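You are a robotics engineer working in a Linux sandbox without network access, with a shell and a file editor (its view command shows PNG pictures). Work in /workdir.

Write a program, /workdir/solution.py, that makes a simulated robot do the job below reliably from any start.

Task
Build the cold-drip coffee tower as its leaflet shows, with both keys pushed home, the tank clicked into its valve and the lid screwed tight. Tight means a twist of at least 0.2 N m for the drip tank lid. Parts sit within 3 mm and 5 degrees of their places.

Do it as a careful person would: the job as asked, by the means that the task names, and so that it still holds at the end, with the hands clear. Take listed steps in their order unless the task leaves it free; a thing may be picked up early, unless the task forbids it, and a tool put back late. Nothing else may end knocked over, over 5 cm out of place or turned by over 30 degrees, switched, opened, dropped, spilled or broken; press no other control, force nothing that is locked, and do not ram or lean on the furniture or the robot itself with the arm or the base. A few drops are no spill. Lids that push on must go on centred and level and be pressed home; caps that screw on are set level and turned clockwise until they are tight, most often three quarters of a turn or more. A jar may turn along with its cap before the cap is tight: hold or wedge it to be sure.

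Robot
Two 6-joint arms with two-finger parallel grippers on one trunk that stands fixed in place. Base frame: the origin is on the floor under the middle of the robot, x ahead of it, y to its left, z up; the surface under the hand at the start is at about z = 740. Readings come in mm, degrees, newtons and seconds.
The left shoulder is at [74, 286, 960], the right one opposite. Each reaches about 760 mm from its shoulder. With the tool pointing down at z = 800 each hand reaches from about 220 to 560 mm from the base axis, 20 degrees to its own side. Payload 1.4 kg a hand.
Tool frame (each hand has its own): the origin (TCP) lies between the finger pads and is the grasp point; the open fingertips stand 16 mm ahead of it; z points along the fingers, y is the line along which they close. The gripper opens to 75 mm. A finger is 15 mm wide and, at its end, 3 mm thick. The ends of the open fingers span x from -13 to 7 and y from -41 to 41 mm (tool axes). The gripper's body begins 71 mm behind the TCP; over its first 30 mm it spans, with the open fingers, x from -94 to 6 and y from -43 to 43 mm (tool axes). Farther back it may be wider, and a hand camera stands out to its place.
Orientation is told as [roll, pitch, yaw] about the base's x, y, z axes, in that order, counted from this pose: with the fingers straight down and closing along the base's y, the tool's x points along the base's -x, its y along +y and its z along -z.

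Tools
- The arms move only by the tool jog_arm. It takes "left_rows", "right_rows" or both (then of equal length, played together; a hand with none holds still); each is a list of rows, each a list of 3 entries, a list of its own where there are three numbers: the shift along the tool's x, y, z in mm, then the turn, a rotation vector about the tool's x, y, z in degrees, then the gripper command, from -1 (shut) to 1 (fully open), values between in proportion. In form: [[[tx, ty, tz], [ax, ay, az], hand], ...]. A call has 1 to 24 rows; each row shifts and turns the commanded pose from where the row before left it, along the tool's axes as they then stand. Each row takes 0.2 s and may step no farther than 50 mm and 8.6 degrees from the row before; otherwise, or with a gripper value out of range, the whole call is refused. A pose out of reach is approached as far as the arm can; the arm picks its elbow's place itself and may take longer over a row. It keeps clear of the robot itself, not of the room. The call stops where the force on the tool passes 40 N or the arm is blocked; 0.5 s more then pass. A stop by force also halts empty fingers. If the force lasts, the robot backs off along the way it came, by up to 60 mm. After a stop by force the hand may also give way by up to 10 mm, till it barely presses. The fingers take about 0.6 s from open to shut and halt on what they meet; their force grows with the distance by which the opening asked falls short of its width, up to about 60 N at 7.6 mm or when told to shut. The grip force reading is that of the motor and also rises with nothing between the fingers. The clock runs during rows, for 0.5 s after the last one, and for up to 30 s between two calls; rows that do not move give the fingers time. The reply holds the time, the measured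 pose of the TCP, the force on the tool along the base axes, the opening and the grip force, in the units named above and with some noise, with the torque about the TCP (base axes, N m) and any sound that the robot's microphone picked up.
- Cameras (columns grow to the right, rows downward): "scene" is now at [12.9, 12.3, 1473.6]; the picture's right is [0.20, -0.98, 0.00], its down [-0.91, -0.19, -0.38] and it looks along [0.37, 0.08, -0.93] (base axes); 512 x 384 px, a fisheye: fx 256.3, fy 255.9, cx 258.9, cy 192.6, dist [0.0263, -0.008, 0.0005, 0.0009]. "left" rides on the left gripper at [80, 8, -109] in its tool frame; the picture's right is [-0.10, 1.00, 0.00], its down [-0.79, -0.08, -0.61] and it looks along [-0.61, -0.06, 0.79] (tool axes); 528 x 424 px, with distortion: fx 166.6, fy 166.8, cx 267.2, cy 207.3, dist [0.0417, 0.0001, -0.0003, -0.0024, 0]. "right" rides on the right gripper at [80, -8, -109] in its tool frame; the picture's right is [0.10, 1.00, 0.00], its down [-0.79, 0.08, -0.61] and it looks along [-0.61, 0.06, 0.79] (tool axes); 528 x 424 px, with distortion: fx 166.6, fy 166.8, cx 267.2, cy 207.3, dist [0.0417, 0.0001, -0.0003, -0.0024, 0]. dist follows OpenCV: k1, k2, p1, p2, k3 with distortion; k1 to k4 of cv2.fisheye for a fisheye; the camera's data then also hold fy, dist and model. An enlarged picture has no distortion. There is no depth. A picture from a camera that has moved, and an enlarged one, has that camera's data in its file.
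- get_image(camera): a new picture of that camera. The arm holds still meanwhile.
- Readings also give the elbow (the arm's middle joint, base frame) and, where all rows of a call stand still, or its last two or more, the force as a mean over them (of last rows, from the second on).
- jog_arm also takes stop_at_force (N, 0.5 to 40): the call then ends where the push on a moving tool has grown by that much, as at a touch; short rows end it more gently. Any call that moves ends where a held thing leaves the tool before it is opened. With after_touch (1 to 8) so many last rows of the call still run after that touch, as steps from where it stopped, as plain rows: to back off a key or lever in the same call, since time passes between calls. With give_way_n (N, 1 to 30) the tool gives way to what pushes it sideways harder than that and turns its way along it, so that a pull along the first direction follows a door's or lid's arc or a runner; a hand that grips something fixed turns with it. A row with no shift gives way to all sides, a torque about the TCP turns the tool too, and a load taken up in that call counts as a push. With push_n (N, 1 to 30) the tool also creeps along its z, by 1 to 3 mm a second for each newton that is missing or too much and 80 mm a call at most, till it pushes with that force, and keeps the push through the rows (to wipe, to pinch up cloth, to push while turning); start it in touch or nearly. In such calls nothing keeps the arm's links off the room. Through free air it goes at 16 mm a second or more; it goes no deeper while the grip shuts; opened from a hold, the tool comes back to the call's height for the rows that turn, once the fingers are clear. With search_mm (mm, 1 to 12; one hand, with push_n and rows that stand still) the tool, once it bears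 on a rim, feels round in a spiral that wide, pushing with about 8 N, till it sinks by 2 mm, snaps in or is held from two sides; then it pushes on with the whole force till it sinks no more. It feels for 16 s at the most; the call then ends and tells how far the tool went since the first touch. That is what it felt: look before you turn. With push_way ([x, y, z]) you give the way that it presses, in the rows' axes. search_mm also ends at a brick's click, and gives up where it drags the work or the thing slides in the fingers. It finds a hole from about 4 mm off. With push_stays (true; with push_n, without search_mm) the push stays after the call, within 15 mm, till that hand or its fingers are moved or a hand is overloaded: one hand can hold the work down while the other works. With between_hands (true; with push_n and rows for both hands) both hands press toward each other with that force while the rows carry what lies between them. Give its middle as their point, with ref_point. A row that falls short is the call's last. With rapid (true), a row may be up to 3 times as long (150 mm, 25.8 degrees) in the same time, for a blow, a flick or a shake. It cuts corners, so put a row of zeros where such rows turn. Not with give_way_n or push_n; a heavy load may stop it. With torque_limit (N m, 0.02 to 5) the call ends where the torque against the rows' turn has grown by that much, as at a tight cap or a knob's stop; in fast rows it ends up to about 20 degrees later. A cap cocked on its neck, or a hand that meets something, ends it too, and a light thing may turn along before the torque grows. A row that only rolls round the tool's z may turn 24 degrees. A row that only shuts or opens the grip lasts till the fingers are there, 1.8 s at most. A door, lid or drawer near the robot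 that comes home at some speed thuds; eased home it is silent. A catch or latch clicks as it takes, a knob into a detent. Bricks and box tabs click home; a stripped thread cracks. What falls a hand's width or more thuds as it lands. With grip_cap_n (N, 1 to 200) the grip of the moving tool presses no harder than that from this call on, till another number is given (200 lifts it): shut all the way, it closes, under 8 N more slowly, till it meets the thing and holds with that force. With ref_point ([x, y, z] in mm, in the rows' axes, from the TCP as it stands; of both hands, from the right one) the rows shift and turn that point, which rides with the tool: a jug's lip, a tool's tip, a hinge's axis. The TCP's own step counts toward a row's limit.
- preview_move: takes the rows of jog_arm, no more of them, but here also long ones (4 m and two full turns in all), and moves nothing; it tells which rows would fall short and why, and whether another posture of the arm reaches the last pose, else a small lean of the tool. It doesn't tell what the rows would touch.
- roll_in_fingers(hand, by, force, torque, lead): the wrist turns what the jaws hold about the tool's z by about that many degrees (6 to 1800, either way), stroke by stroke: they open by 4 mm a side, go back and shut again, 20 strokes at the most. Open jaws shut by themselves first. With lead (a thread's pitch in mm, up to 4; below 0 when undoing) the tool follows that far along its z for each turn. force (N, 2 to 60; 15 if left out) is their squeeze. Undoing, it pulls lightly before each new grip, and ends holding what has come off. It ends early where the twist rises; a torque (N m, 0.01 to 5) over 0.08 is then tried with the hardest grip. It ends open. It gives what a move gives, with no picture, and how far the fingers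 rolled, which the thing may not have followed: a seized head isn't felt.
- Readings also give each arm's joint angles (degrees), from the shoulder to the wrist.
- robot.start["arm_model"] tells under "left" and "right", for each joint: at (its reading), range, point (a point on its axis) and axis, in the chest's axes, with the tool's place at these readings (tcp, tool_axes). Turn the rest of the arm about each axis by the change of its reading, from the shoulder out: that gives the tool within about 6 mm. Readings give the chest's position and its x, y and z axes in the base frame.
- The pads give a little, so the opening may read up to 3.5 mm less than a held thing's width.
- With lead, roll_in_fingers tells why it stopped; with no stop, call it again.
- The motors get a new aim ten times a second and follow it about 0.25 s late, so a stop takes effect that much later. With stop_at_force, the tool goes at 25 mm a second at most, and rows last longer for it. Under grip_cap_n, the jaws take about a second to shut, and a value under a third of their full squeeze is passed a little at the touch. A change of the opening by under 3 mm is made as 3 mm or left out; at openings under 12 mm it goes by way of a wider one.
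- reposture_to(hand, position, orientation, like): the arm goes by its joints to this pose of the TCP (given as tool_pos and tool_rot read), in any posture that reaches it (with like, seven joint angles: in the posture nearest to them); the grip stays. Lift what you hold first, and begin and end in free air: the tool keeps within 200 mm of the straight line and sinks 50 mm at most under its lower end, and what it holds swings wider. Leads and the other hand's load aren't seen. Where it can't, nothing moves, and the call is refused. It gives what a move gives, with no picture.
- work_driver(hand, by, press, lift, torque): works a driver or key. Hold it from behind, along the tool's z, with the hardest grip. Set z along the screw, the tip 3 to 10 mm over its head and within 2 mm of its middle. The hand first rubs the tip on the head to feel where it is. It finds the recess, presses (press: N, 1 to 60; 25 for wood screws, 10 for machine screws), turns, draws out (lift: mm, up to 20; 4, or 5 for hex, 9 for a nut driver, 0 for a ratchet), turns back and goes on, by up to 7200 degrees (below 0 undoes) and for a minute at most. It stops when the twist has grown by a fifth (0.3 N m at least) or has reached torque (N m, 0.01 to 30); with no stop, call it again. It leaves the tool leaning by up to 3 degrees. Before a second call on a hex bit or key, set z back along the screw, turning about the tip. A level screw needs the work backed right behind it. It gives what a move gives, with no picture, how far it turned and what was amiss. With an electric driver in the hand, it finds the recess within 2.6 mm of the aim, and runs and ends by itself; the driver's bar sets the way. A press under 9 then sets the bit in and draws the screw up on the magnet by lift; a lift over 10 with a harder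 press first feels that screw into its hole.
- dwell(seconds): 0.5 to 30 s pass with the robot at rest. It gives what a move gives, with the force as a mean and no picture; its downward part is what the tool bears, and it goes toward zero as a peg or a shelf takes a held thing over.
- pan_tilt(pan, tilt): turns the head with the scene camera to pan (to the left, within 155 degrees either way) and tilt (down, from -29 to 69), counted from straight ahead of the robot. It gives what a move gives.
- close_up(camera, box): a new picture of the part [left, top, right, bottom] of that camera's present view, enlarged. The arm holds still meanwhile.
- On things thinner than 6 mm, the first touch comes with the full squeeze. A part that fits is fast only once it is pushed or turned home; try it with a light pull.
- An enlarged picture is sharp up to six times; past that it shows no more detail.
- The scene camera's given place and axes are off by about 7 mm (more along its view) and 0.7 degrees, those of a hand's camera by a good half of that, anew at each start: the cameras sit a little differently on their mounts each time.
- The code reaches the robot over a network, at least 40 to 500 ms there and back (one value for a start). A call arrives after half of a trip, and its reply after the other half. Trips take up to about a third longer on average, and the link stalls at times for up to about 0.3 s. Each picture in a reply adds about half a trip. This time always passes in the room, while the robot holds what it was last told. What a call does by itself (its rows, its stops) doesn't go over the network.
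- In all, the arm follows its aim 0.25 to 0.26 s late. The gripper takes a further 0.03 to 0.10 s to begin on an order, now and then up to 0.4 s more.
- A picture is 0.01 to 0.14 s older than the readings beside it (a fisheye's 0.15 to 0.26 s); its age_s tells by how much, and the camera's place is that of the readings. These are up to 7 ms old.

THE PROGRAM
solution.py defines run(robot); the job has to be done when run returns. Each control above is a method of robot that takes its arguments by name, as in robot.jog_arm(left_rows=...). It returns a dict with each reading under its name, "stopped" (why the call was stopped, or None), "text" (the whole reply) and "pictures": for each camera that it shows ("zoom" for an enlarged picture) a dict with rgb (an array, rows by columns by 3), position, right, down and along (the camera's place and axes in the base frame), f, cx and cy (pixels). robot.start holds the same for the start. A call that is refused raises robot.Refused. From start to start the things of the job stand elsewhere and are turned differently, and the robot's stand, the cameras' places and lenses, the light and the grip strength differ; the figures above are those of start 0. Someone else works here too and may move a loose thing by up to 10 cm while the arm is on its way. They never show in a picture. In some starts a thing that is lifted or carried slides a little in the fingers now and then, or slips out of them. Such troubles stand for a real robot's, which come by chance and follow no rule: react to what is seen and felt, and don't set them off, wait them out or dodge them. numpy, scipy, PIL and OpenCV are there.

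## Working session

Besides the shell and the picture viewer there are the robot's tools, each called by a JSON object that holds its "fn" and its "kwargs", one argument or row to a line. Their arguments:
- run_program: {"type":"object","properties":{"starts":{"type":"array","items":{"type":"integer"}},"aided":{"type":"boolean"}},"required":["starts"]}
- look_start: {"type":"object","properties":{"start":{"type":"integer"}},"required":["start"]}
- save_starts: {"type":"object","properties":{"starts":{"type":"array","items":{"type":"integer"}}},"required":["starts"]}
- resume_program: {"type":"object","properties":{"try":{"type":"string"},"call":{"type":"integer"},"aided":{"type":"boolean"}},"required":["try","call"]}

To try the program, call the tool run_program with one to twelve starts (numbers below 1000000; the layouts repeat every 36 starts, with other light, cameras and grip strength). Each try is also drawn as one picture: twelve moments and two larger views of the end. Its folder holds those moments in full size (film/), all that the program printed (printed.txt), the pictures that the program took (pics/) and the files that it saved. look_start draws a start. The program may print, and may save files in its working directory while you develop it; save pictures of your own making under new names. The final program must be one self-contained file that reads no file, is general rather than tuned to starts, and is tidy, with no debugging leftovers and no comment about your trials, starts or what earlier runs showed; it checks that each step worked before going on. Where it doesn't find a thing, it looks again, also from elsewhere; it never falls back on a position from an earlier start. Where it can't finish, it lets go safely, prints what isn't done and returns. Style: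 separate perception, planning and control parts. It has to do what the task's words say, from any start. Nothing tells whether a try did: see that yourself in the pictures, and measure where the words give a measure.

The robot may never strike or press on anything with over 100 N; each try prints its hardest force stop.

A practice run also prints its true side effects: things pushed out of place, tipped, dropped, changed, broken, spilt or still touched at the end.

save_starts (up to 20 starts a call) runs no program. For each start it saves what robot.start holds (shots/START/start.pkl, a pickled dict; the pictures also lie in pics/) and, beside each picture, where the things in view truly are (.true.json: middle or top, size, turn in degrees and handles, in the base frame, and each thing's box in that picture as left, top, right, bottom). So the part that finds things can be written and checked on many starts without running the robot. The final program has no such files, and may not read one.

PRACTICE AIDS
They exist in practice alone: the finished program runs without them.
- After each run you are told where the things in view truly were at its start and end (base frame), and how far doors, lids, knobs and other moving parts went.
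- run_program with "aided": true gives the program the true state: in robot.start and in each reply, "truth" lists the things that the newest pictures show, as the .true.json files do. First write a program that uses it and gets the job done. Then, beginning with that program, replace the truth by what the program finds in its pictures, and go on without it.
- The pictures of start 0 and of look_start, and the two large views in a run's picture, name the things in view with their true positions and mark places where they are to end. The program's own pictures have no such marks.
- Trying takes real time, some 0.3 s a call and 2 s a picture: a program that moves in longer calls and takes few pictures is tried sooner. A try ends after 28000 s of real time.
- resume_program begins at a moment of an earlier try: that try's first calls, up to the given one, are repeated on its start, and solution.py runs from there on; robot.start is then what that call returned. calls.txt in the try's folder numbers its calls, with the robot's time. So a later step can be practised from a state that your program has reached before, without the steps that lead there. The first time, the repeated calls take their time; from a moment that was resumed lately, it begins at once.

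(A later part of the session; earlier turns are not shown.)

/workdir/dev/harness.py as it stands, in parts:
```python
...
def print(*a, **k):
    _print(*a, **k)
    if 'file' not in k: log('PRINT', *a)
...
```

View /workdir/runs/020_start0/film.png

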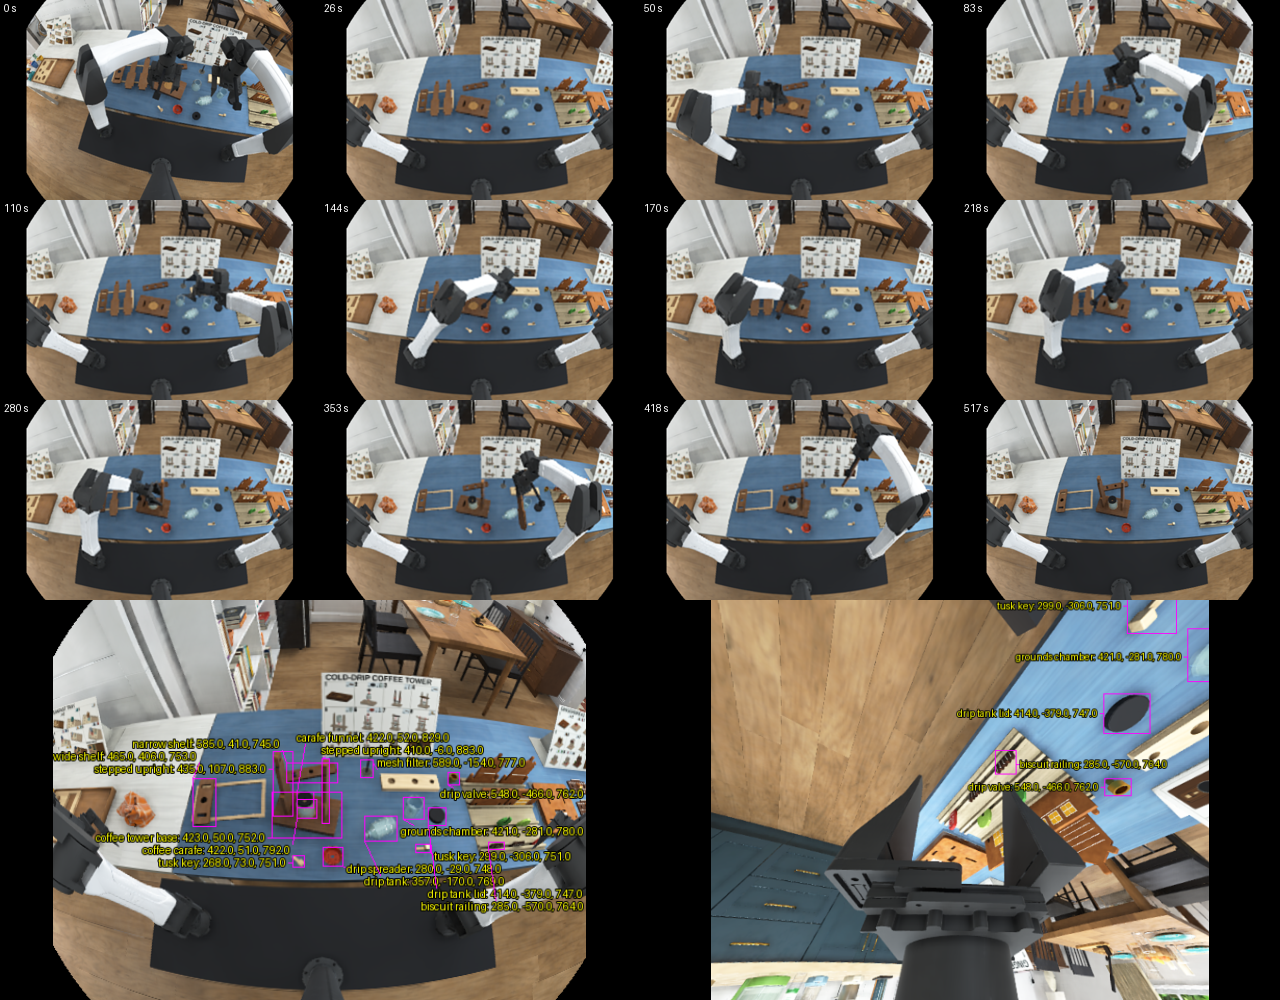

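```bash
cd /workdir; cat src/40_fit.py src/47_eyes.py
```

```text
# =============================================================================
# Perception: fitting the models to pictures
# =============================================================================

class View:
    """An enlarged picture, free of distortion, and the frame of the camera that took it."""

    DIRECTIONS = 8

    def __init__(self, picture, camera):
        self.rgb, self.camera = picture['rgb'], camera
        self.f, self.centre = float(picture['f']), np.array([picture['cx'], picture['cy']], float)
        self.size = np.array(self.rgb.shape[1::-1])
        self.image = cv2.GaussianBlur(255 * (self.rgb.astype(np.float32) / 255) ** 0.8, (0, 0), 0.8)
        self.dx = cv2.Sobel(self.image, cv2.CV_32F, 1, 0) / 4
        self.dy = cv2.Sobel(self.image, cv2.CV_32F, 0, 1) / 4
        self.grain = max(0.6, float(np.percentile(np.sqrt((self.dx ** 2 + self.dy ** 2).sum(2)), 35)))
        self._distances = None

    def project(self, points):
        local = self.camera.world().local(points)
        return self.centre + self.f * local[..., :2] / np.maximum(local[..., 2:], 1.0)

    def inside(self, pixels, border=4):
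        return ((pixels > border) & (pixels < self.size - 1 - border)).all(-1)

    def distances(self):
        """For each direction, how far every pixel is from an edge that faces that way."""
        if self._distances is None:
            dx, dy = (cv2.GaussianBlur(d, (0, 0), 0.8) for d in (self.dx, self.dy))
            found = cv2.Canny((16 * dx).astype(np.int16), (16 * dy).astype(np.int16),
                              16 * 1.2 * self.grain, 16 * 2.2 * self.grain, L2gradient=True) > 0
            facing = np.arctan2(2 * (dx * dy).sum(2), (dx * dx - dy * dy).sum(2)) / (2 * np.pi)
            self._distances = np.stack([
                cv2.distanceTransform(
                    np.uint8(~(found & (np.abs((facing - k / self.DIRECTIONS + 0.5) % 1 - 0.5) < 0.1))),
                    cv2.DIST_L2, 3) for k in range(self.DIRECTIONS)])
        return self._distances

    def edge_offsets(self, pixels, normals, kinds, reach):
        """How far along its normal each pixel is from the likeliest edge, and how clear that is."""
        span = np.arange(-reach - 3.0, reach + 3.01, 0.5, dtype=np.float32)
        across = np.c_[-normals[:, 1], normals[:, 0]]
        profile = 0
        for side in (-2.4, -1.2, 0.0, 1.2, 2.4):
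            at = np.float32((pixels + side * across)[:, None] + span[:, None] * normals[:, None])
            profile = profile + cv2.remap(self.image, at[..., 0], at[..., 1], cv2.INTER_LINEAR,
                                          borderMode=cv2.BORDER_REPLICATE) / 5
        step = np.linalg.norm(profile[:, 7:-3] - profile[:, 3:-7], axis=2)
        red = profile[..., 0]
        line = 1.5 * (red[:, 5:-5] - (red[:, :-10] + red[:, 10:]) / 2 - np.abs(red[:, :-10] - red[:, 10:]) / 4)
        response = np.where(kinds[:, None] == WHITE_LINE, np.maximum(line, 0), step)
        before, peak, after = response[:, :-2], response[:, 1:-1], response[:, 2:]
        where = span[6:-6] + 0.25 * (before - after) / np.minimum(before - 2 * peak + after, -1e-6)
        clear = peak ** 2 / (peak ** 2 + (2.5 * self.grain) ** 2) * ((peak >= before) & (peak > after))
        worth = clear * (peak + 1e-6) ** 0.25 * np.exp(-0.5 * (span[6:-6] / (0.6 * reach)) ** 2)
        rows, best = np.arange(len(pixels)), worth.argmax(1)
        return np.clip(where[rows, best], -reach, reach), clear[rows, best]


def spread(*sigmas):
    """Columns that span how far a frame may be off: three shifts and three turns in its own axes."""
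    return np.diag(np.array(sigmas, float))[:, np.array(sigmas) > 0]


class Fit:
    """Moves the free frames until the bodies' edges lie on those of the pictures.

    free maps each frame to its spread; blockers are bodies that only hide things.
    """

    EDGE_NOISE = 1.5

    def __init__(self, views, bodies, free, blockers=()):
        self.views, self.bodies, self.free = list(views), list(bodies), dict(free)
        self.blockers = [b for b in dict.fromkeys(self.bodies + list(blockers)) if not b.shape.glass]
        self.start = {frame: frame.pose for frame in self.free}
        ends = np.cumsum([0] + [s.shape[1] for s in self.free.values()])
        self.slot = {frame: slice(a, b) for frame, a, b in zip(self.free, ends, ends[1:])}
        self.x = np.zeros(ends[-1])
        self.covariance = np.eye(ends[-1])
        self.sets, self.hits = [], []

    def apply(self, x):
        self.x = x
        for frame, columns in self.free.items():
            frame.pose = self.start[frame].stepped(columns @ x[self.slot[frame]])

    def collect(self, views=None, bodies=None):
        """Lists, for each picture and body, the edge samples that should show."""
        self.sets = []
        for view, body in itertools.product(views or self.views, bodies or self.bodies):
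            eye, pose = view.camera.world().p, body.world()
            points, tangents, kinds = body.shape.edges(pose.local(eye))
            world = pose(points)
            keep = np.flatnonzero(view.inside(view.project(world)) & (world[:, 2] > TABLE - 8)
                                  & (view.camera.world().local(world)[:, 2] > 25))
            for other in self.blockers:
                if len(keep):
                    keep = keep[~hidden(other, eye, world[keep], -0.7 if other is body else 0.3)]
            if len(keep):
                self.sets.append((view, body, points[keep], tangents[keep], kinds[keep]))

    def linearise(self, view, body, points, tangents):
        """Pixels and normals of edge samples, and how the pixels move with the unknowns."""
        pose, camera = body.world(), view.camera.world()
        world = pose(points)
        local = camera.local(world)
        depth = np.maximum(local[:, 2:], 1.0)
        lens = view.f / depth[:, :, None] * (camera.R.T[:2] - (local[:, :2] / depth)[:, :, None] * camera.R.T[2])
        along = unit((lens @ (tangents @ pose.R.T)[:, :, None])[..., 0])
        slopes = np.zeros((len(points), 2, len(self.x)))
        for sign, chain in ((1, body.chain()), (-1, view.camera.chain())):
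            for frame in chain:
                if frame in self.free:
                    at = frame.world()
                    swing = np.radians(np.cross((world - at.p)[:, None], lens))
                    slopes[:, :, self.slot[frame]] += sign * np.dstack([lens @ at.R, swing @ at.R]) @ self.free[frame]
        return view.centre + view.f * local[:, :2] / depth, np.c_[-along[:, 1], along[:, 0]], slopes

    def search(self, tries=1200, frames=None, views=None, bodies=None):
        """Finds the rough answer by trying many at once, with ever sharper eyes; for some of it, if that is given."""
        self.collect(views, bodies)
        total = sum(len(s[2]) for s in self.sets)
        if total < 8:
            return self
        parts, every, moving = [], max(1, total // 350), np.zeros(len(self.x))
        for frame in frames or self.free:
            moving[self.slot[frame]] = 1
        for view, body, points, tangents, _ in self.sets:
            pixels, normals, slopes = self.linearise(view, body, points[::every], tangents[::every])
            slopes *= moving
            facing = np.round(np.arctan2(normals[:, 1], normals[:, 0]) / np.pi * view.DIRECTIONS)
            parts.append((view, np.float32(pixels), facing.astype(int) % view.DIRECTIONS, np.float32(slopes)))
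        slopes = np.concatenate([p[3] for p in parts]).reshape(-1, len(self.x))
        power, axes = np.linalg.eigh(2 * slopes.T @ slopes / len(slopes))
        swing = np.sqrt(np.maximum(power, 1e-9))
        random = np.random.default_rng(len(slopes))
        blur = float(np.clip(swing.max() / 4, 1.5, 9.0))
        steps = 1.2 * random.standard_normal((2 * tries, len(self.x))) * np.minimum(1, swing / blur) @ axes.T
        steps[0] = 0
        for level in range(7):
            score = -0.004 * ((self.x + steps) ** 2).sum(1)
            for view, pixels, facing, slope in parts:
                at = np.rint(pixels[:, :, None] + slope @ np.float32(steps.T)).astype(np.int32)
                far = view.distances()[facing[:, None], at[:, 1].clip(0, view.size[1] - 1),
                                       at[:, 0].clip(0, view.size[0] - 1)]
                score += (1 / (1 + (far / blur) ** 2)).sum(0) / (len(slopes) / 2)
            best = steps[np.argsort(-score)[:max(6, 60 >> level)]]
            jitter = random.standard_normal((tries, len(self.x))) * np.minimum(0.5, 0.8 * blur / swing) @ axes.T
            steps = np.vstack([best, best[random.integers(len(best), size=tries)]
                               + jitter * random.uniform(0.2, 1.0, (tries, 1))])
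            blur = max(1.2, 0.65 * blur)
        self.apply(self.x + best[0] * moving)
        return self

    def refine(self, reaches=(5, 4, 3, 2, 2)):
        """Least squares on the edges nearby; notes how well each body is borne out."""
        for turn, reach in enumerate(reaches):
            if turn in (0, 2):
                self.collect()
            if not self.sets:
                break
            rows = []
            for view, body, points, tangents, kinds in self.sets:
                pixels, normals, slopes = self.linearise(view, body, points, tangents)
                rows.append(((normals[:, :, None] * slopes).sum(1), *view.edge_offsets(pixels, normals, kinds, reach)))
            slopes, offsets, clear = (np.concatenate(c) for c in zip(*rows))
            step = np.zeros(len(self.x))
            for _ in range(4):
                weight = clear / (1 + ((offsets - slopes @ step) / (0.3 * reach)) ** 2) / self.EDGE_NOISE ** 2
                self.covariance = np.linalg.inv((slopes.T * weight) @ slopes + np.eye(len(step)))
                step = self.covariance @ (slopes.T @ (weight * offsets) - self.x)
            self.apply(self.x + step)
            self.hits = [(view, body, clarity * (np.abs(offset - slope @ step) < 1.3))
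                         for (view, body, *_), (slope, offset, clarity) in zip(self.sets, rows)]
        return self

    def seen(self, bodies, views=None):
        """How many edge samples of these bodies should show."""
        return sum(len(hits) for view, body, hits in self.hits if body in bodies and view in (views or self.views))

    def support(self, bodies, views=None):
        """The share of those samples that the pictures bear out."""
        found = sum(hits.sum() for view, body, hits in self.hits if body in bodies and view in (views or self.views))
        return float(found) / (self.seen(bodies, views) + 5)

    def undo(self):
        self.apply(np.zeros(len(self.x)))


def hidden(body, eye, points, grow):
    """Which points a body hides from an eye; the piece of it that bears the camera hides none."""
    pose = body.world()
    eye, points = pose.local(eye), pose.local(points)
    sight = unit(points - eye)
    result = np.zeros(len(points), bool)
    for solid in body.shape.solids:
        near = np.flatnonzero(np.linalg.norm(np.cross(sight, solid.middle - eye), axis=1) < solid.radius + 2)
        if len(near) and (solid.normals @ eye - solid.offsets).max() > 12:
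            result[near] |= solid.hides(eye, points[near], grow)
    return result


# =============================================================================
# Perception: looking with the robot's cameras
# =============================================================================

def camera_pose(picture):
    left, _, right = np.linalg.svd(np.c_[picture['right'], picture['down'], picture['along']])
    return Pose(picture['position'], left @ right)


def raw_pixels(picture, points):
    """Where points, in a camera's axes, fall in its plain picture."""
    k, off_axis = picture['dist'], np.maximum(np.hypot(points[:, 0], points[:, 1]), 1e-9)
    angle = np.minimum(np.arctan2(off_axis, points[:, 2]), 1.25)
    r = angle if picture['model'] == 'fisheye' else np.tan(angle)
    r = r * (1 + k[0] * r ** 2 + k[1] * r ** 4)
    return points[:, :2] * (r / off_axis)[:, None] * (picture['f'], picture['fy']) + (picture['cx'], picture['cy'])


class Eyes:
    """Takes pictures and brings the scene up to date with them. A camera is an arm, or None for the head's."""

    FINDING_ORDER = ['base', 'upright', 'upright', 'wide shelf', 'narrow shelf', 'spreader', 'valve', 'lid', 'funnel',
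                     'filter', 'tank', 'carafe', 'chamber', 'key', 'key']
    WOBBLE = spread(2, 2, 2, 0.35, 0.35, 0.35)
    SLIDE = spread(2.5, 0.5, 2.5, 1.5, 4, 1.5)
    ASKEW = spread(2, 2, 2.5, 2, 2, 2)

    def __init__(self, robot, scene):
        self.robot, self.scene = robot, scene
        self.plain = {arm: robot.start['pictures'][arm.name] for arm in scene.arms}
        self.cameras = {arm: Frame(arm.reading.inv() @ camera_pose(self.plain[arm]), arm.mount) for arm in scene.arms}
        self.head = Frame(Pose())
        self.sightings = {arm: [] for arm in scene.arms}

    def face_table(self):
        self.robot.pan_tilt(pan=0, tilt=60)
        self.plain[None] = self.robot.get_image(camera='scene')['pictures']['scene']
        self.head.pose = Pose(self.plain[None]['position'])
        self.cameras[None] = Frame(self.head.pose.inv() @ camera_pose(self.plain[None]), self.head)

    def zoom(self, camera, point, radius):
        """An enlarged picture of what is within a radius of a point, or None if the camera faces away from it."""
        plain, frame = self.plain[camera], self.cameras[camera]
        middle = frame.world().local(point)
        pixels = raw_pixels(plain, middle + radius * np.array([X, -X, Y, -Y]))
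        half = max(np.ptp(pixels, axis=0).max() / 2, 24)
        low, high = (np.clip(pixels.mean(0) + side * half, 0, plain['rgb'].shape[1::-1]).astype(int) for side in (-1, 1))
        if middle[2] < 30 or (high - low).min() < 0.7 * half:
            return None
        reply = self.robot.close_up(camera=camera.name if camera else 'scene', box=[*low.tolist(), *high.tolist()])
        picture = reply['pictures']['zoom']
        if camera:
            frame = Frame(camera.reading.inv() @ camera_pose(picture), camera.mount)
        return View(picture, frame)

    def map_table(self, camera=None):
        tiles = itertools.product((310, 630), (460, 160, -140, -460))
        return TableMap([view for view in (self.zoom(camera, np.array([x, y, 750.0]), 185) for x, y in tiles) if view])

    def discover(self):
        """Finds all parts on the table; says whether that worked."""
        scene, table_map = self.scene, self.map_table()
        taken, parts = np.zeros_like(table_map.covered), []
        for kind in self.FINDING_ORDER:
            worth, pose = table_map.find(kind, RESTS[kind][:1], taken, parts)
            if worth < 0.3:
                return False
            parts.append(Frame(pose, shape=SHAPES[kind], name=kind))
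            taken |= table_map.silhouette(parts[-1])
        scene.parts, scene.base = parts, parts[0]
        for part in parts:
            self.lay_down(part, RESTS[part.name][0], 8.0 if part.name in RACKED else 0.0)
        self.level_head()
        table_map = TableMap(table_map.views)
        for part in parts[1:]:
            self.refit([table_map], part, spread(5, 5, 0.5, 0.3, 0.3, 2))
        scene.clutter = Clutter(table_map, parts)
        return True

    def strayed(self, views):
        """The loose parts that these pictures don't show where they were."""
        def gone(part):
            start, ground = part.pose, self.ground(part)
            fit = Fit(views, [part], {ground: spread(1.5, 1.5, 0, 0, 0, 1)}, self.scene.bodies()).refine((3, 2))
            part.parent, part.pose = None, start
            return fit.seen([part]) > 0.25 * len(part.shape.samples) and fit.support([part]) < 0.4

        return [part for part in self.scene.loose() if gone(part)]

    def all_in_place(self):
        """Whether a glance over the table shows everything where it was."""
        views = [self.zoom(None, np.array([450.0, y, 750.0]), 290) for y in (260, -260)]
        return self.check_base() and not self.scene.lost and not self.strayed([view for view in views if view])

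    def review(self):
        """Finds the parts anew that have been moved or dropped; those that it can't find stay lost."""
        scene, table_map = self.scene, self.map_table()
        scene.lost += [part for part in self.strayed([table_map]) if part not in scene.lost]
        if not self.check_base():
            scene.lost.insert(0, scene.base)
        self.look_for_lost(table_map)
        if not scene.lost:
            scene.clutter = Clutter(table_map, scene.parts + [b for arm in scene.arms for b in arm.bodies()])

    def look_for_lost(self, table_map):
        scene = self.scene
        for part in list(scene.lost):
            known = [body for body in scene.bodies() if not set(body.chain()) & set(scene.lost)]
            taken = np.any([table_map.silhouette(body) for body in known if not body.shape.glass], axis=0)
            worth, pose = table_map.find(part.name, RESTS[part.name], taken, known)
            if worth > 0.35:
                part.put(pose)
                scene.lost.remove(part)

    def lay_down(self, part, rest, height):
        """Slides a part along the head camera's line of sight till it rests at a height over the table."""
        eye, middle = self.head.pose.p, part.world()(part.shape.middle)
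        pose = resting(part.shape, rz(azimuth((part.world().R @ rest.T)[:, 0])) @ rest).shifted(Z * height)
        share = (pose(part.shape.middle)[2] - eye[2]) / (middle[2] - eye[2])
        part.put(pose.shifted((eye + (middle - eye) * share) * (1, 1, 0)))

    def level_head(self):
        """Corrects the head camera's height and lean by the wooden parts, which lie level at known heights."""
        wood = [part for part in self.scene.parts if COLOURS[part.name] == 'wood']
        views = [self.zoom(None, part.world()(part.shape.middle), part.shape.radius + 15) for part in wood]
        grounds = [self.ground(part) for part in wood]
        free = {self.head: spread(0, 0, 10, 1, 1, 0), **{ground: spread(12, 12, 0.2, 0, 0, 1) for ground in grounds}}
        Fit([view for view in views if view], wood, free, self.scene.parts).refine((7, 6, 5, 4, 3, 2, 2))
        for part in wood:
            part.attach(None)

    @staticmethod
    def ground(part):
        """Hangs a part on a level frame at its middle, about which a fit can move it."""
        part.attach(Frame(Pose(part.world()(part.shape.middle))))
        return part.parent

    def refit(self, views, part, freedom, wobbling=(), least=0.0):
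        """Fits a part that isn't held to pictures, keeps the result if it is borne out, and tells how well it is."""
        parent, ground = part.parent, self.ground(part)
        bodies = self.scene.carried(part)
        fit = Fit(views, bodies, {ground: freedom, **{arm.tool: self.WOBBLE for arm in wobbling}}, self.scene.bodies())
        support = fit.search().refine().support(bodies)
        if support < least:
            fit.undo()
        part.attach(parent)
        return support

    def sight_base(self, arm):
        """Learns more of an arm's errors from where its camera sees the base; says whether it saw it."""
        base = self.scene.base
        view = self.zoom(arm, base.world()(24 * Z), 135)
        slopes = arm.slopes(arm.q, arm.lag)
        doubt = np.linalg.cholesky(slopes @ arm.covariance @ slopes.T + self.WOBBLE ** 2 / 4)
        for tries in (2000, 5000) if view else ():
            fit = Fit([view], [base], {arm.mount: doubt}, self.scene.bodies())
            fit.search(tries).search().refine((8, 6, 4, 3, 2, 2))
            seen_at = arm.mount.world()
            fit.undo()
            if fit.support([base]) > 0.65 and fit.seen([base]) > 120:
                noise = doubt @ fit.covariance @ doubt.T + np.diag([0.3, 0.3, 0.3, 0.04, 0.04, 0.04]) ** 2
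                self.sightings[arm].append((arm.q, arm.lag, seen_at, noise))
                arm.calibrate(self.sightings[arm])
                return True
        return False

    def check_base(self):
        """Follows small shifts of the tower; says whether it is still about where it was."""
        base = self.scene.base
        view = self.zoom(None, base.world()(24 * Z), 130)
        ground = self.ground(base)
        fit = Fit([view], [base], {ground: spread(3, 3, 0, 0, 0, 1.5)}, self.scene.bodies()).search().refine()
        found = fit.support([base]) > 0.55
        if not found:
            fit.undo()
        base.attach(None)
        return found or fit.seen([base]) < 80

    def sight(self, arm, part):
        """Fixes a loose part in relation to a hand that hovers before it; says whether it was there."""
        reach = min(part.shape.radius, 90) + 22
        view = self.zoom(arm, part.world()(part.shape.middle), reach)
        if view is None:
            return False
        unsure = 4.0 if part.name in ('tank', 'chamber') else 0.5
        support = self.refit([view], part, spread(4, 4, unsure, unsure, unsure, 4), [arm], 0.4)
        arm.trim()
        return support >= 0.4

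    def check_grip(self, arm, loosely=1.0):
        """Finds how a hand holds its part, and tells how well that is borne out."""
        bodies = self.scene.carried(arm.grip)
        view = self.zoom(arm, arm.tool.pose(Z * 12), min(arm.held.shape.radius + 25, 85))
        fit = Fit([view], bodies, {arm.grip: self.SLIDE * loosely}, self.scene.bodies()).search(2000).refine()
        if fit.support(bodies) < 0.35:
            fit.undo()
        arm.regrip()
        return fit.support(bodies)

    def gauge(self, arm, hosts, point, radius, helper=None):
        """Fixes the part in a hand in relation to its hosts; tells how well each of the two is borne out."""
        held = self.scene.carried(arm.grip)
        views = {camera: self.zoom(camera, point, radius) for camera in [arm, None] + ([helper] if helper else [])}
        views = {camera.tool if camera else self.head: view for camera, view in views.items() if view}
        free = {**{frame: self.WOBBLE / 1.3 for frame in views}, arm.tool: self.WOBBLE, arm.grip: self.SLIDE / 2}
        head = self.head.pose
        fit = Fit(views.values(), held + hosts, free, self.scene.bodies())
        for frame, view in views.items():
            fit.search(600, [frame], [view], [host for host in hosts if frame not in host.chain()])
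        fit.search(1000, [arm.grip] + ([] if arm.tool in views else [arm.tool]), bodies=held)
        fit.refine((5, 4, 3, 3, 2, 2))
        self.head.pose = head
        for hand in self.scene.arms:
            hand.trim()
        arm.regrip()
        return fit.support(held), fit.support(hosts)

    def inspect(self, arm, part, hosts, point, radius):
        """Finds how a part that was let go lies on its hosts, and tells how well that is borne out."""
        views = {arm.tool: self.zoom(arm, point, radius), self.head: self.zoom(None, point, radius)}
        views = {frame: view for frame, view in views.items() if view}
        bodies, head = self.scene.carried(part), self.head.pose
        fit = Fit(views.values(), bodies + hosts, {part: self.ASKEW, **dict.fromkeys(views, self.WOBBLE / 1.3)},
                  self.scene.bodies())
        for frame, view in views.items():
            fit.search(600, [frame], [view], hosts)
        fit.search(1000, [part], bodies=bodies).refine((5, 4, 3, 3, 2, 2))
        self.head.pose = head
        arm.trim()
        return fit.support(bodies)
```

```bash
cd /workdir; ls runs/020_start0/fits | tr '\n' ' '; grep "    fit" runs/020_start0/log.txt | sed -n '/^\[17[0-9]\]/,$p' | cut -c1-330 | head -60
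```

```text
0018_level_head_1.jpg 0020_sight_base_2.jpg 0022_sight_base_3.jpg 0024_sight_base_4.jpg 0026_sight_base_5.jpg 0028_sight_base_6.jpg 0031_sight_base_7.jpg 0033_sight_base_8.jpg 0038_sight_base_9.jpg 0040_sight_base_10.jpg 0042_sight_base_11.jpg 0044_sight_base_12.jpg 0047_sight_base_13.jpg 0049_sight_base_14.jpg 0051_sight_base_15.jpg 0056_check_base_16.jpg 0059_refit_17.jpg 0066_check_grip_18.jpg 0068_check_grip_19.jpg 0070_gauge_20.jpg 0073_gauge_21.jpg 0088_inspect_22.jpg 0093_check_base_23.jpg 0096_refit_24.jpg 0103_check_grip_25.jpg 0105_check_grip_26.jpg 0107_gauge_27.jpg 0110_gauge_28.jpg 0121_inspect_29.jpg 0126_check_base_30.jpg 0129_refit_31.jpg 0136_check_grip_32.jpg 0139_check_grip_33.jpg 0141_gauge_34.jpg 0144_gauge_35.jpg 0158_inspect_36.jpg 0163_check_base_37.jpg 0172_check_base_38.jpg 0174_refit_39.jpg 0179_check_grip_40.jpg 0183_check_grip_41.jpg 0187_gauge_42.jpg 0192_check_grip_43.jpg 0197_check_grip_44.jpg 0198_gauge_45.jpg 0200_gauge_46.jpg 0228_check_base_47.jpg 0231_check_grip_48.jpg 0232_gauge_49.jpg 0234_gauge_50.jpg 0247_gauge_51.jpg 0250_gauge_52.jpg 0263_gauge_53.jpg 0266_gauge_54.jpg 0280_inspect_55.jpg 0292_check_base_56.jpg 0295_check_base_57.jpg 0304_check_base_58.jpg 0307_check_base_59.jpg [172]     fit check_base {'base': (0.85, 337)} [array([ 0.,  0.,  0.,  0.,  0., -0.])]
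[174]     fit refit {'upright': (0.96, 213)} [array([-3.5, -2.4,  0.4, -0.2,  0.6,  0.1]), array([-0.8,  0.4,  6.9, -0.1, -0.3, -0. ])]
[179]     fit check_grip {'upright': (0.94, 110)} [array([-0.2,  0.3,  0.9,  0. ,  0.7, -0.1])]
[183]     fit check_grip {'upright': (0.8, 107)} [array([ 1.1,  0.3,  7. , -0.6, -6.5,  0.3])]
[187]     fit gauge {'upright': (0.79, 487)} [array([ 2.2,  1.8, -1.2,  0.2,  0. ,  0.1]), array([ 0.6,  0.8,  2.2, -0. , -0.5,  0.3]), array([ 0.8, -1.6,  0.3, -0. ,  0. ,  0. ]), array([-0. ,  0.2, -0. ,  0.5, -0.5,  0.1])]
[192]     fit check_grip {'upright': (0.8, 82)} [array([ 0.4, -0.5,  0.6, -1.4,  1.3, -1. ])]
[197]     fit check_grip {'upright': (0.81, 83)} [array([-0.6,  0.1,  2.2, -0.2, -2.7,  0.1])]
[198]     fit gauge {'upright': (0.0, 0), 'base': (0.94, 104)} [array([-0., -0.,  0., -0.,  0., -0.]), array([0., 0., 0., 0., 0., 0.]), array([0., 0., 0., 0., 0., 0.])]
[200]     fit gauge {'upright': (0.56, 27), 'base': (0.94, 99)} [array([-0.,  0.,  0., -0.,  0., -0.]), array([ 0.8, -1. , -0.2,  0. ,  0. , -0.1]), array([ 0.3, -0. , -0.1,  0.2,  1.6, -0.4])]
[228]     fit check_base {'base': (0.85, 337)} [array([ 0.,  0.,  0.,  0.,  0., -0.])]
[231]     fit check_grip {'upright': (0.8, 89)} [array([ 0.1, -0.5,  3.9, -0.2, -2.4,  0. ])]
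[232]     fit gauge {'upright': (0.0, 0), 'base': (0.93, 126)} [array([ 0.2,  0. , -0.2,  0. ,  0. , -0. ]), array([0., 0., 0., 0., 0., 0.]), array([0., 0., 0., 0., 0., 0.])]
[234]     fit gauge {'upright': (0.67, 38), 'base': (0.94, 110)} [array([ 0.2, -0. , -0.1,  0. ,  0. , -0. ]), array([ 0.8, -0.1, -0.5,  0.1,  0. , -0. ]), array([ 0.3, -0. , -0.2,  0.2,  0. , -0.2])]
[247]     fit gauge {'upright': (0.8, 133), 'base': (0.89, 276)} [array([ 0.1,  0.1, -0.2, -0. ,  0. , -0. ]), array([-0.1, -0.5, -0.2,  0. ,  0.2, -0.1]), array([ 6.4, -0.4,  2. , -0.1, -0.1,  0.1]), array([ 2.5, -0. ,  0.7, -0.2, -2.1,  0.5])]
[250]     fit gauge {'upright': (0.83, 154), 'base': (0.89, 296)} [array([ 0., -0.,  0., -0.,  0.,  0.]), array([-0.3,  0.2, -0.5, -0. ,  0.1,  0. ]), array([-0.4, -1. ,  0.1,  0.2, -0. ,  0.1]), array([-0.1, -0. ,  0.1,  0.8, -0.1,  0.6])]
[263]     fit gauge {'upright': (0.78, 174), 'base': (0.89, 317)} [array([ 0.2, -0.1, -0.2,  0. ,  0. ,  0. ]), array([ 0.1, -0.2,  0.4,  0. ,  0. , -0. ]), array([ 0.4,  0.5, -1.2,  0.1,  0. ,  0. ]), array([ 0.2,  0. , -0.5,  0.2,  0.3,  0.2])]
[266]     fit gauge {'upright': (0.8, 174), 'base': (0.88, 280)} [array([ 0.2,  0. , -0.2, -0. ,  0. ,  0. ]), array([-0.1, -0.1,  0.3,  0. , -0. , -0. ]), array([ 0.7, -0.4,  0.4, -0.1, -0. , -0. ]), array([ 0.3, -0. ,  0.1, -0.3, -0.1, -0.1])]
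[280]     fit inspect {'upright': (0.0, 0), 'base': (0.0, 0)} [array([0., 0., 0., 0., 0., 0.]), array([0., 0., 0., 0., 0., 0.])]
[292]     fit check_base {'base': (0.79, 294)} [array([ 0. , -0.1,  0. ,  0. ,  0. ,  0. ])]
[295]     fit check_base {'base': (0.72, 337)} [array([ 0., -0.,  0.,  0.,  0., -0.])]
[304]     fit check_base {'base': (0.71, 337)} [array([ 0.,  0.,  0.,  0.,  0., -0.])]
[307]     fit check_base {'base': (0.72, 337)} [array([-0., -0.,  0.,  0.,  0.,  0.])]
```

```bash
cd /workdir; cat dev/mont.py; cd runs/020_start0/fits; python -c "
import cv2, numpy as np
fs=['0183_check_grip_41.jpg','0197_check_grip_44.jpg','0198_gauge_45.jpg','0200_gauge_46.jpg','0280_inspect_55.jpg','0247_gauge_51.jpg']
ims=[cv2.imread(f) for f in fs]
ims=[cv2.resize(i,None,fx=400/i.shape[0],fy=400/i.shape[0]) for i in ims]
print([i.shape for i in ims])
r1=np.hstack(ims[:4]); r2=np.hstack(ims[4:])
w=max(r1.shape[1],r2.shape[1])
cv2.imwrite('/tmp/m.png',np.vstack([np.pad(r,((0,0),(0,w-r.shape[1]),(0,0))) for r in (r1,r2)]))
"
```

```text
import sys
from PIL import Image, ImageDraw
def mont(files,out,cols=3,scale=1.0,label=True):
    ims=[Image.open(f).convert('RGB') for f in files]
    ims=[i.resize((int(i.width*scale),int(i.height*scale)),Image.LANCZOS) for i in ims]
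    w=max(i.width for i in ims);h=max(i.height for i in ims)
    rows=(len(ims)+cols-1)//cols
    M=Image.new('RGB',(w*cols,h*rows))
    for k,i in enumerate(ims):
        M.paste(i,(k%cols*w,k//cols*h))
        if label: ImageDraw.Draw(M).text((k%cols*w+3,k//cols*h+3),files[k].split('/')[-1],fill=(255,255,0))
    M.save(out)
if __name__=='__main__':
    mont(sys.argv[4:],sys.argv[1],int(sys.argv[2]),float(sys.argv[3]))
[(400, 497, 3), (400, 497, 3), (400, 400, 3), (400, 400, 3), (400, 400, 3), (400, 812, 3)]
```

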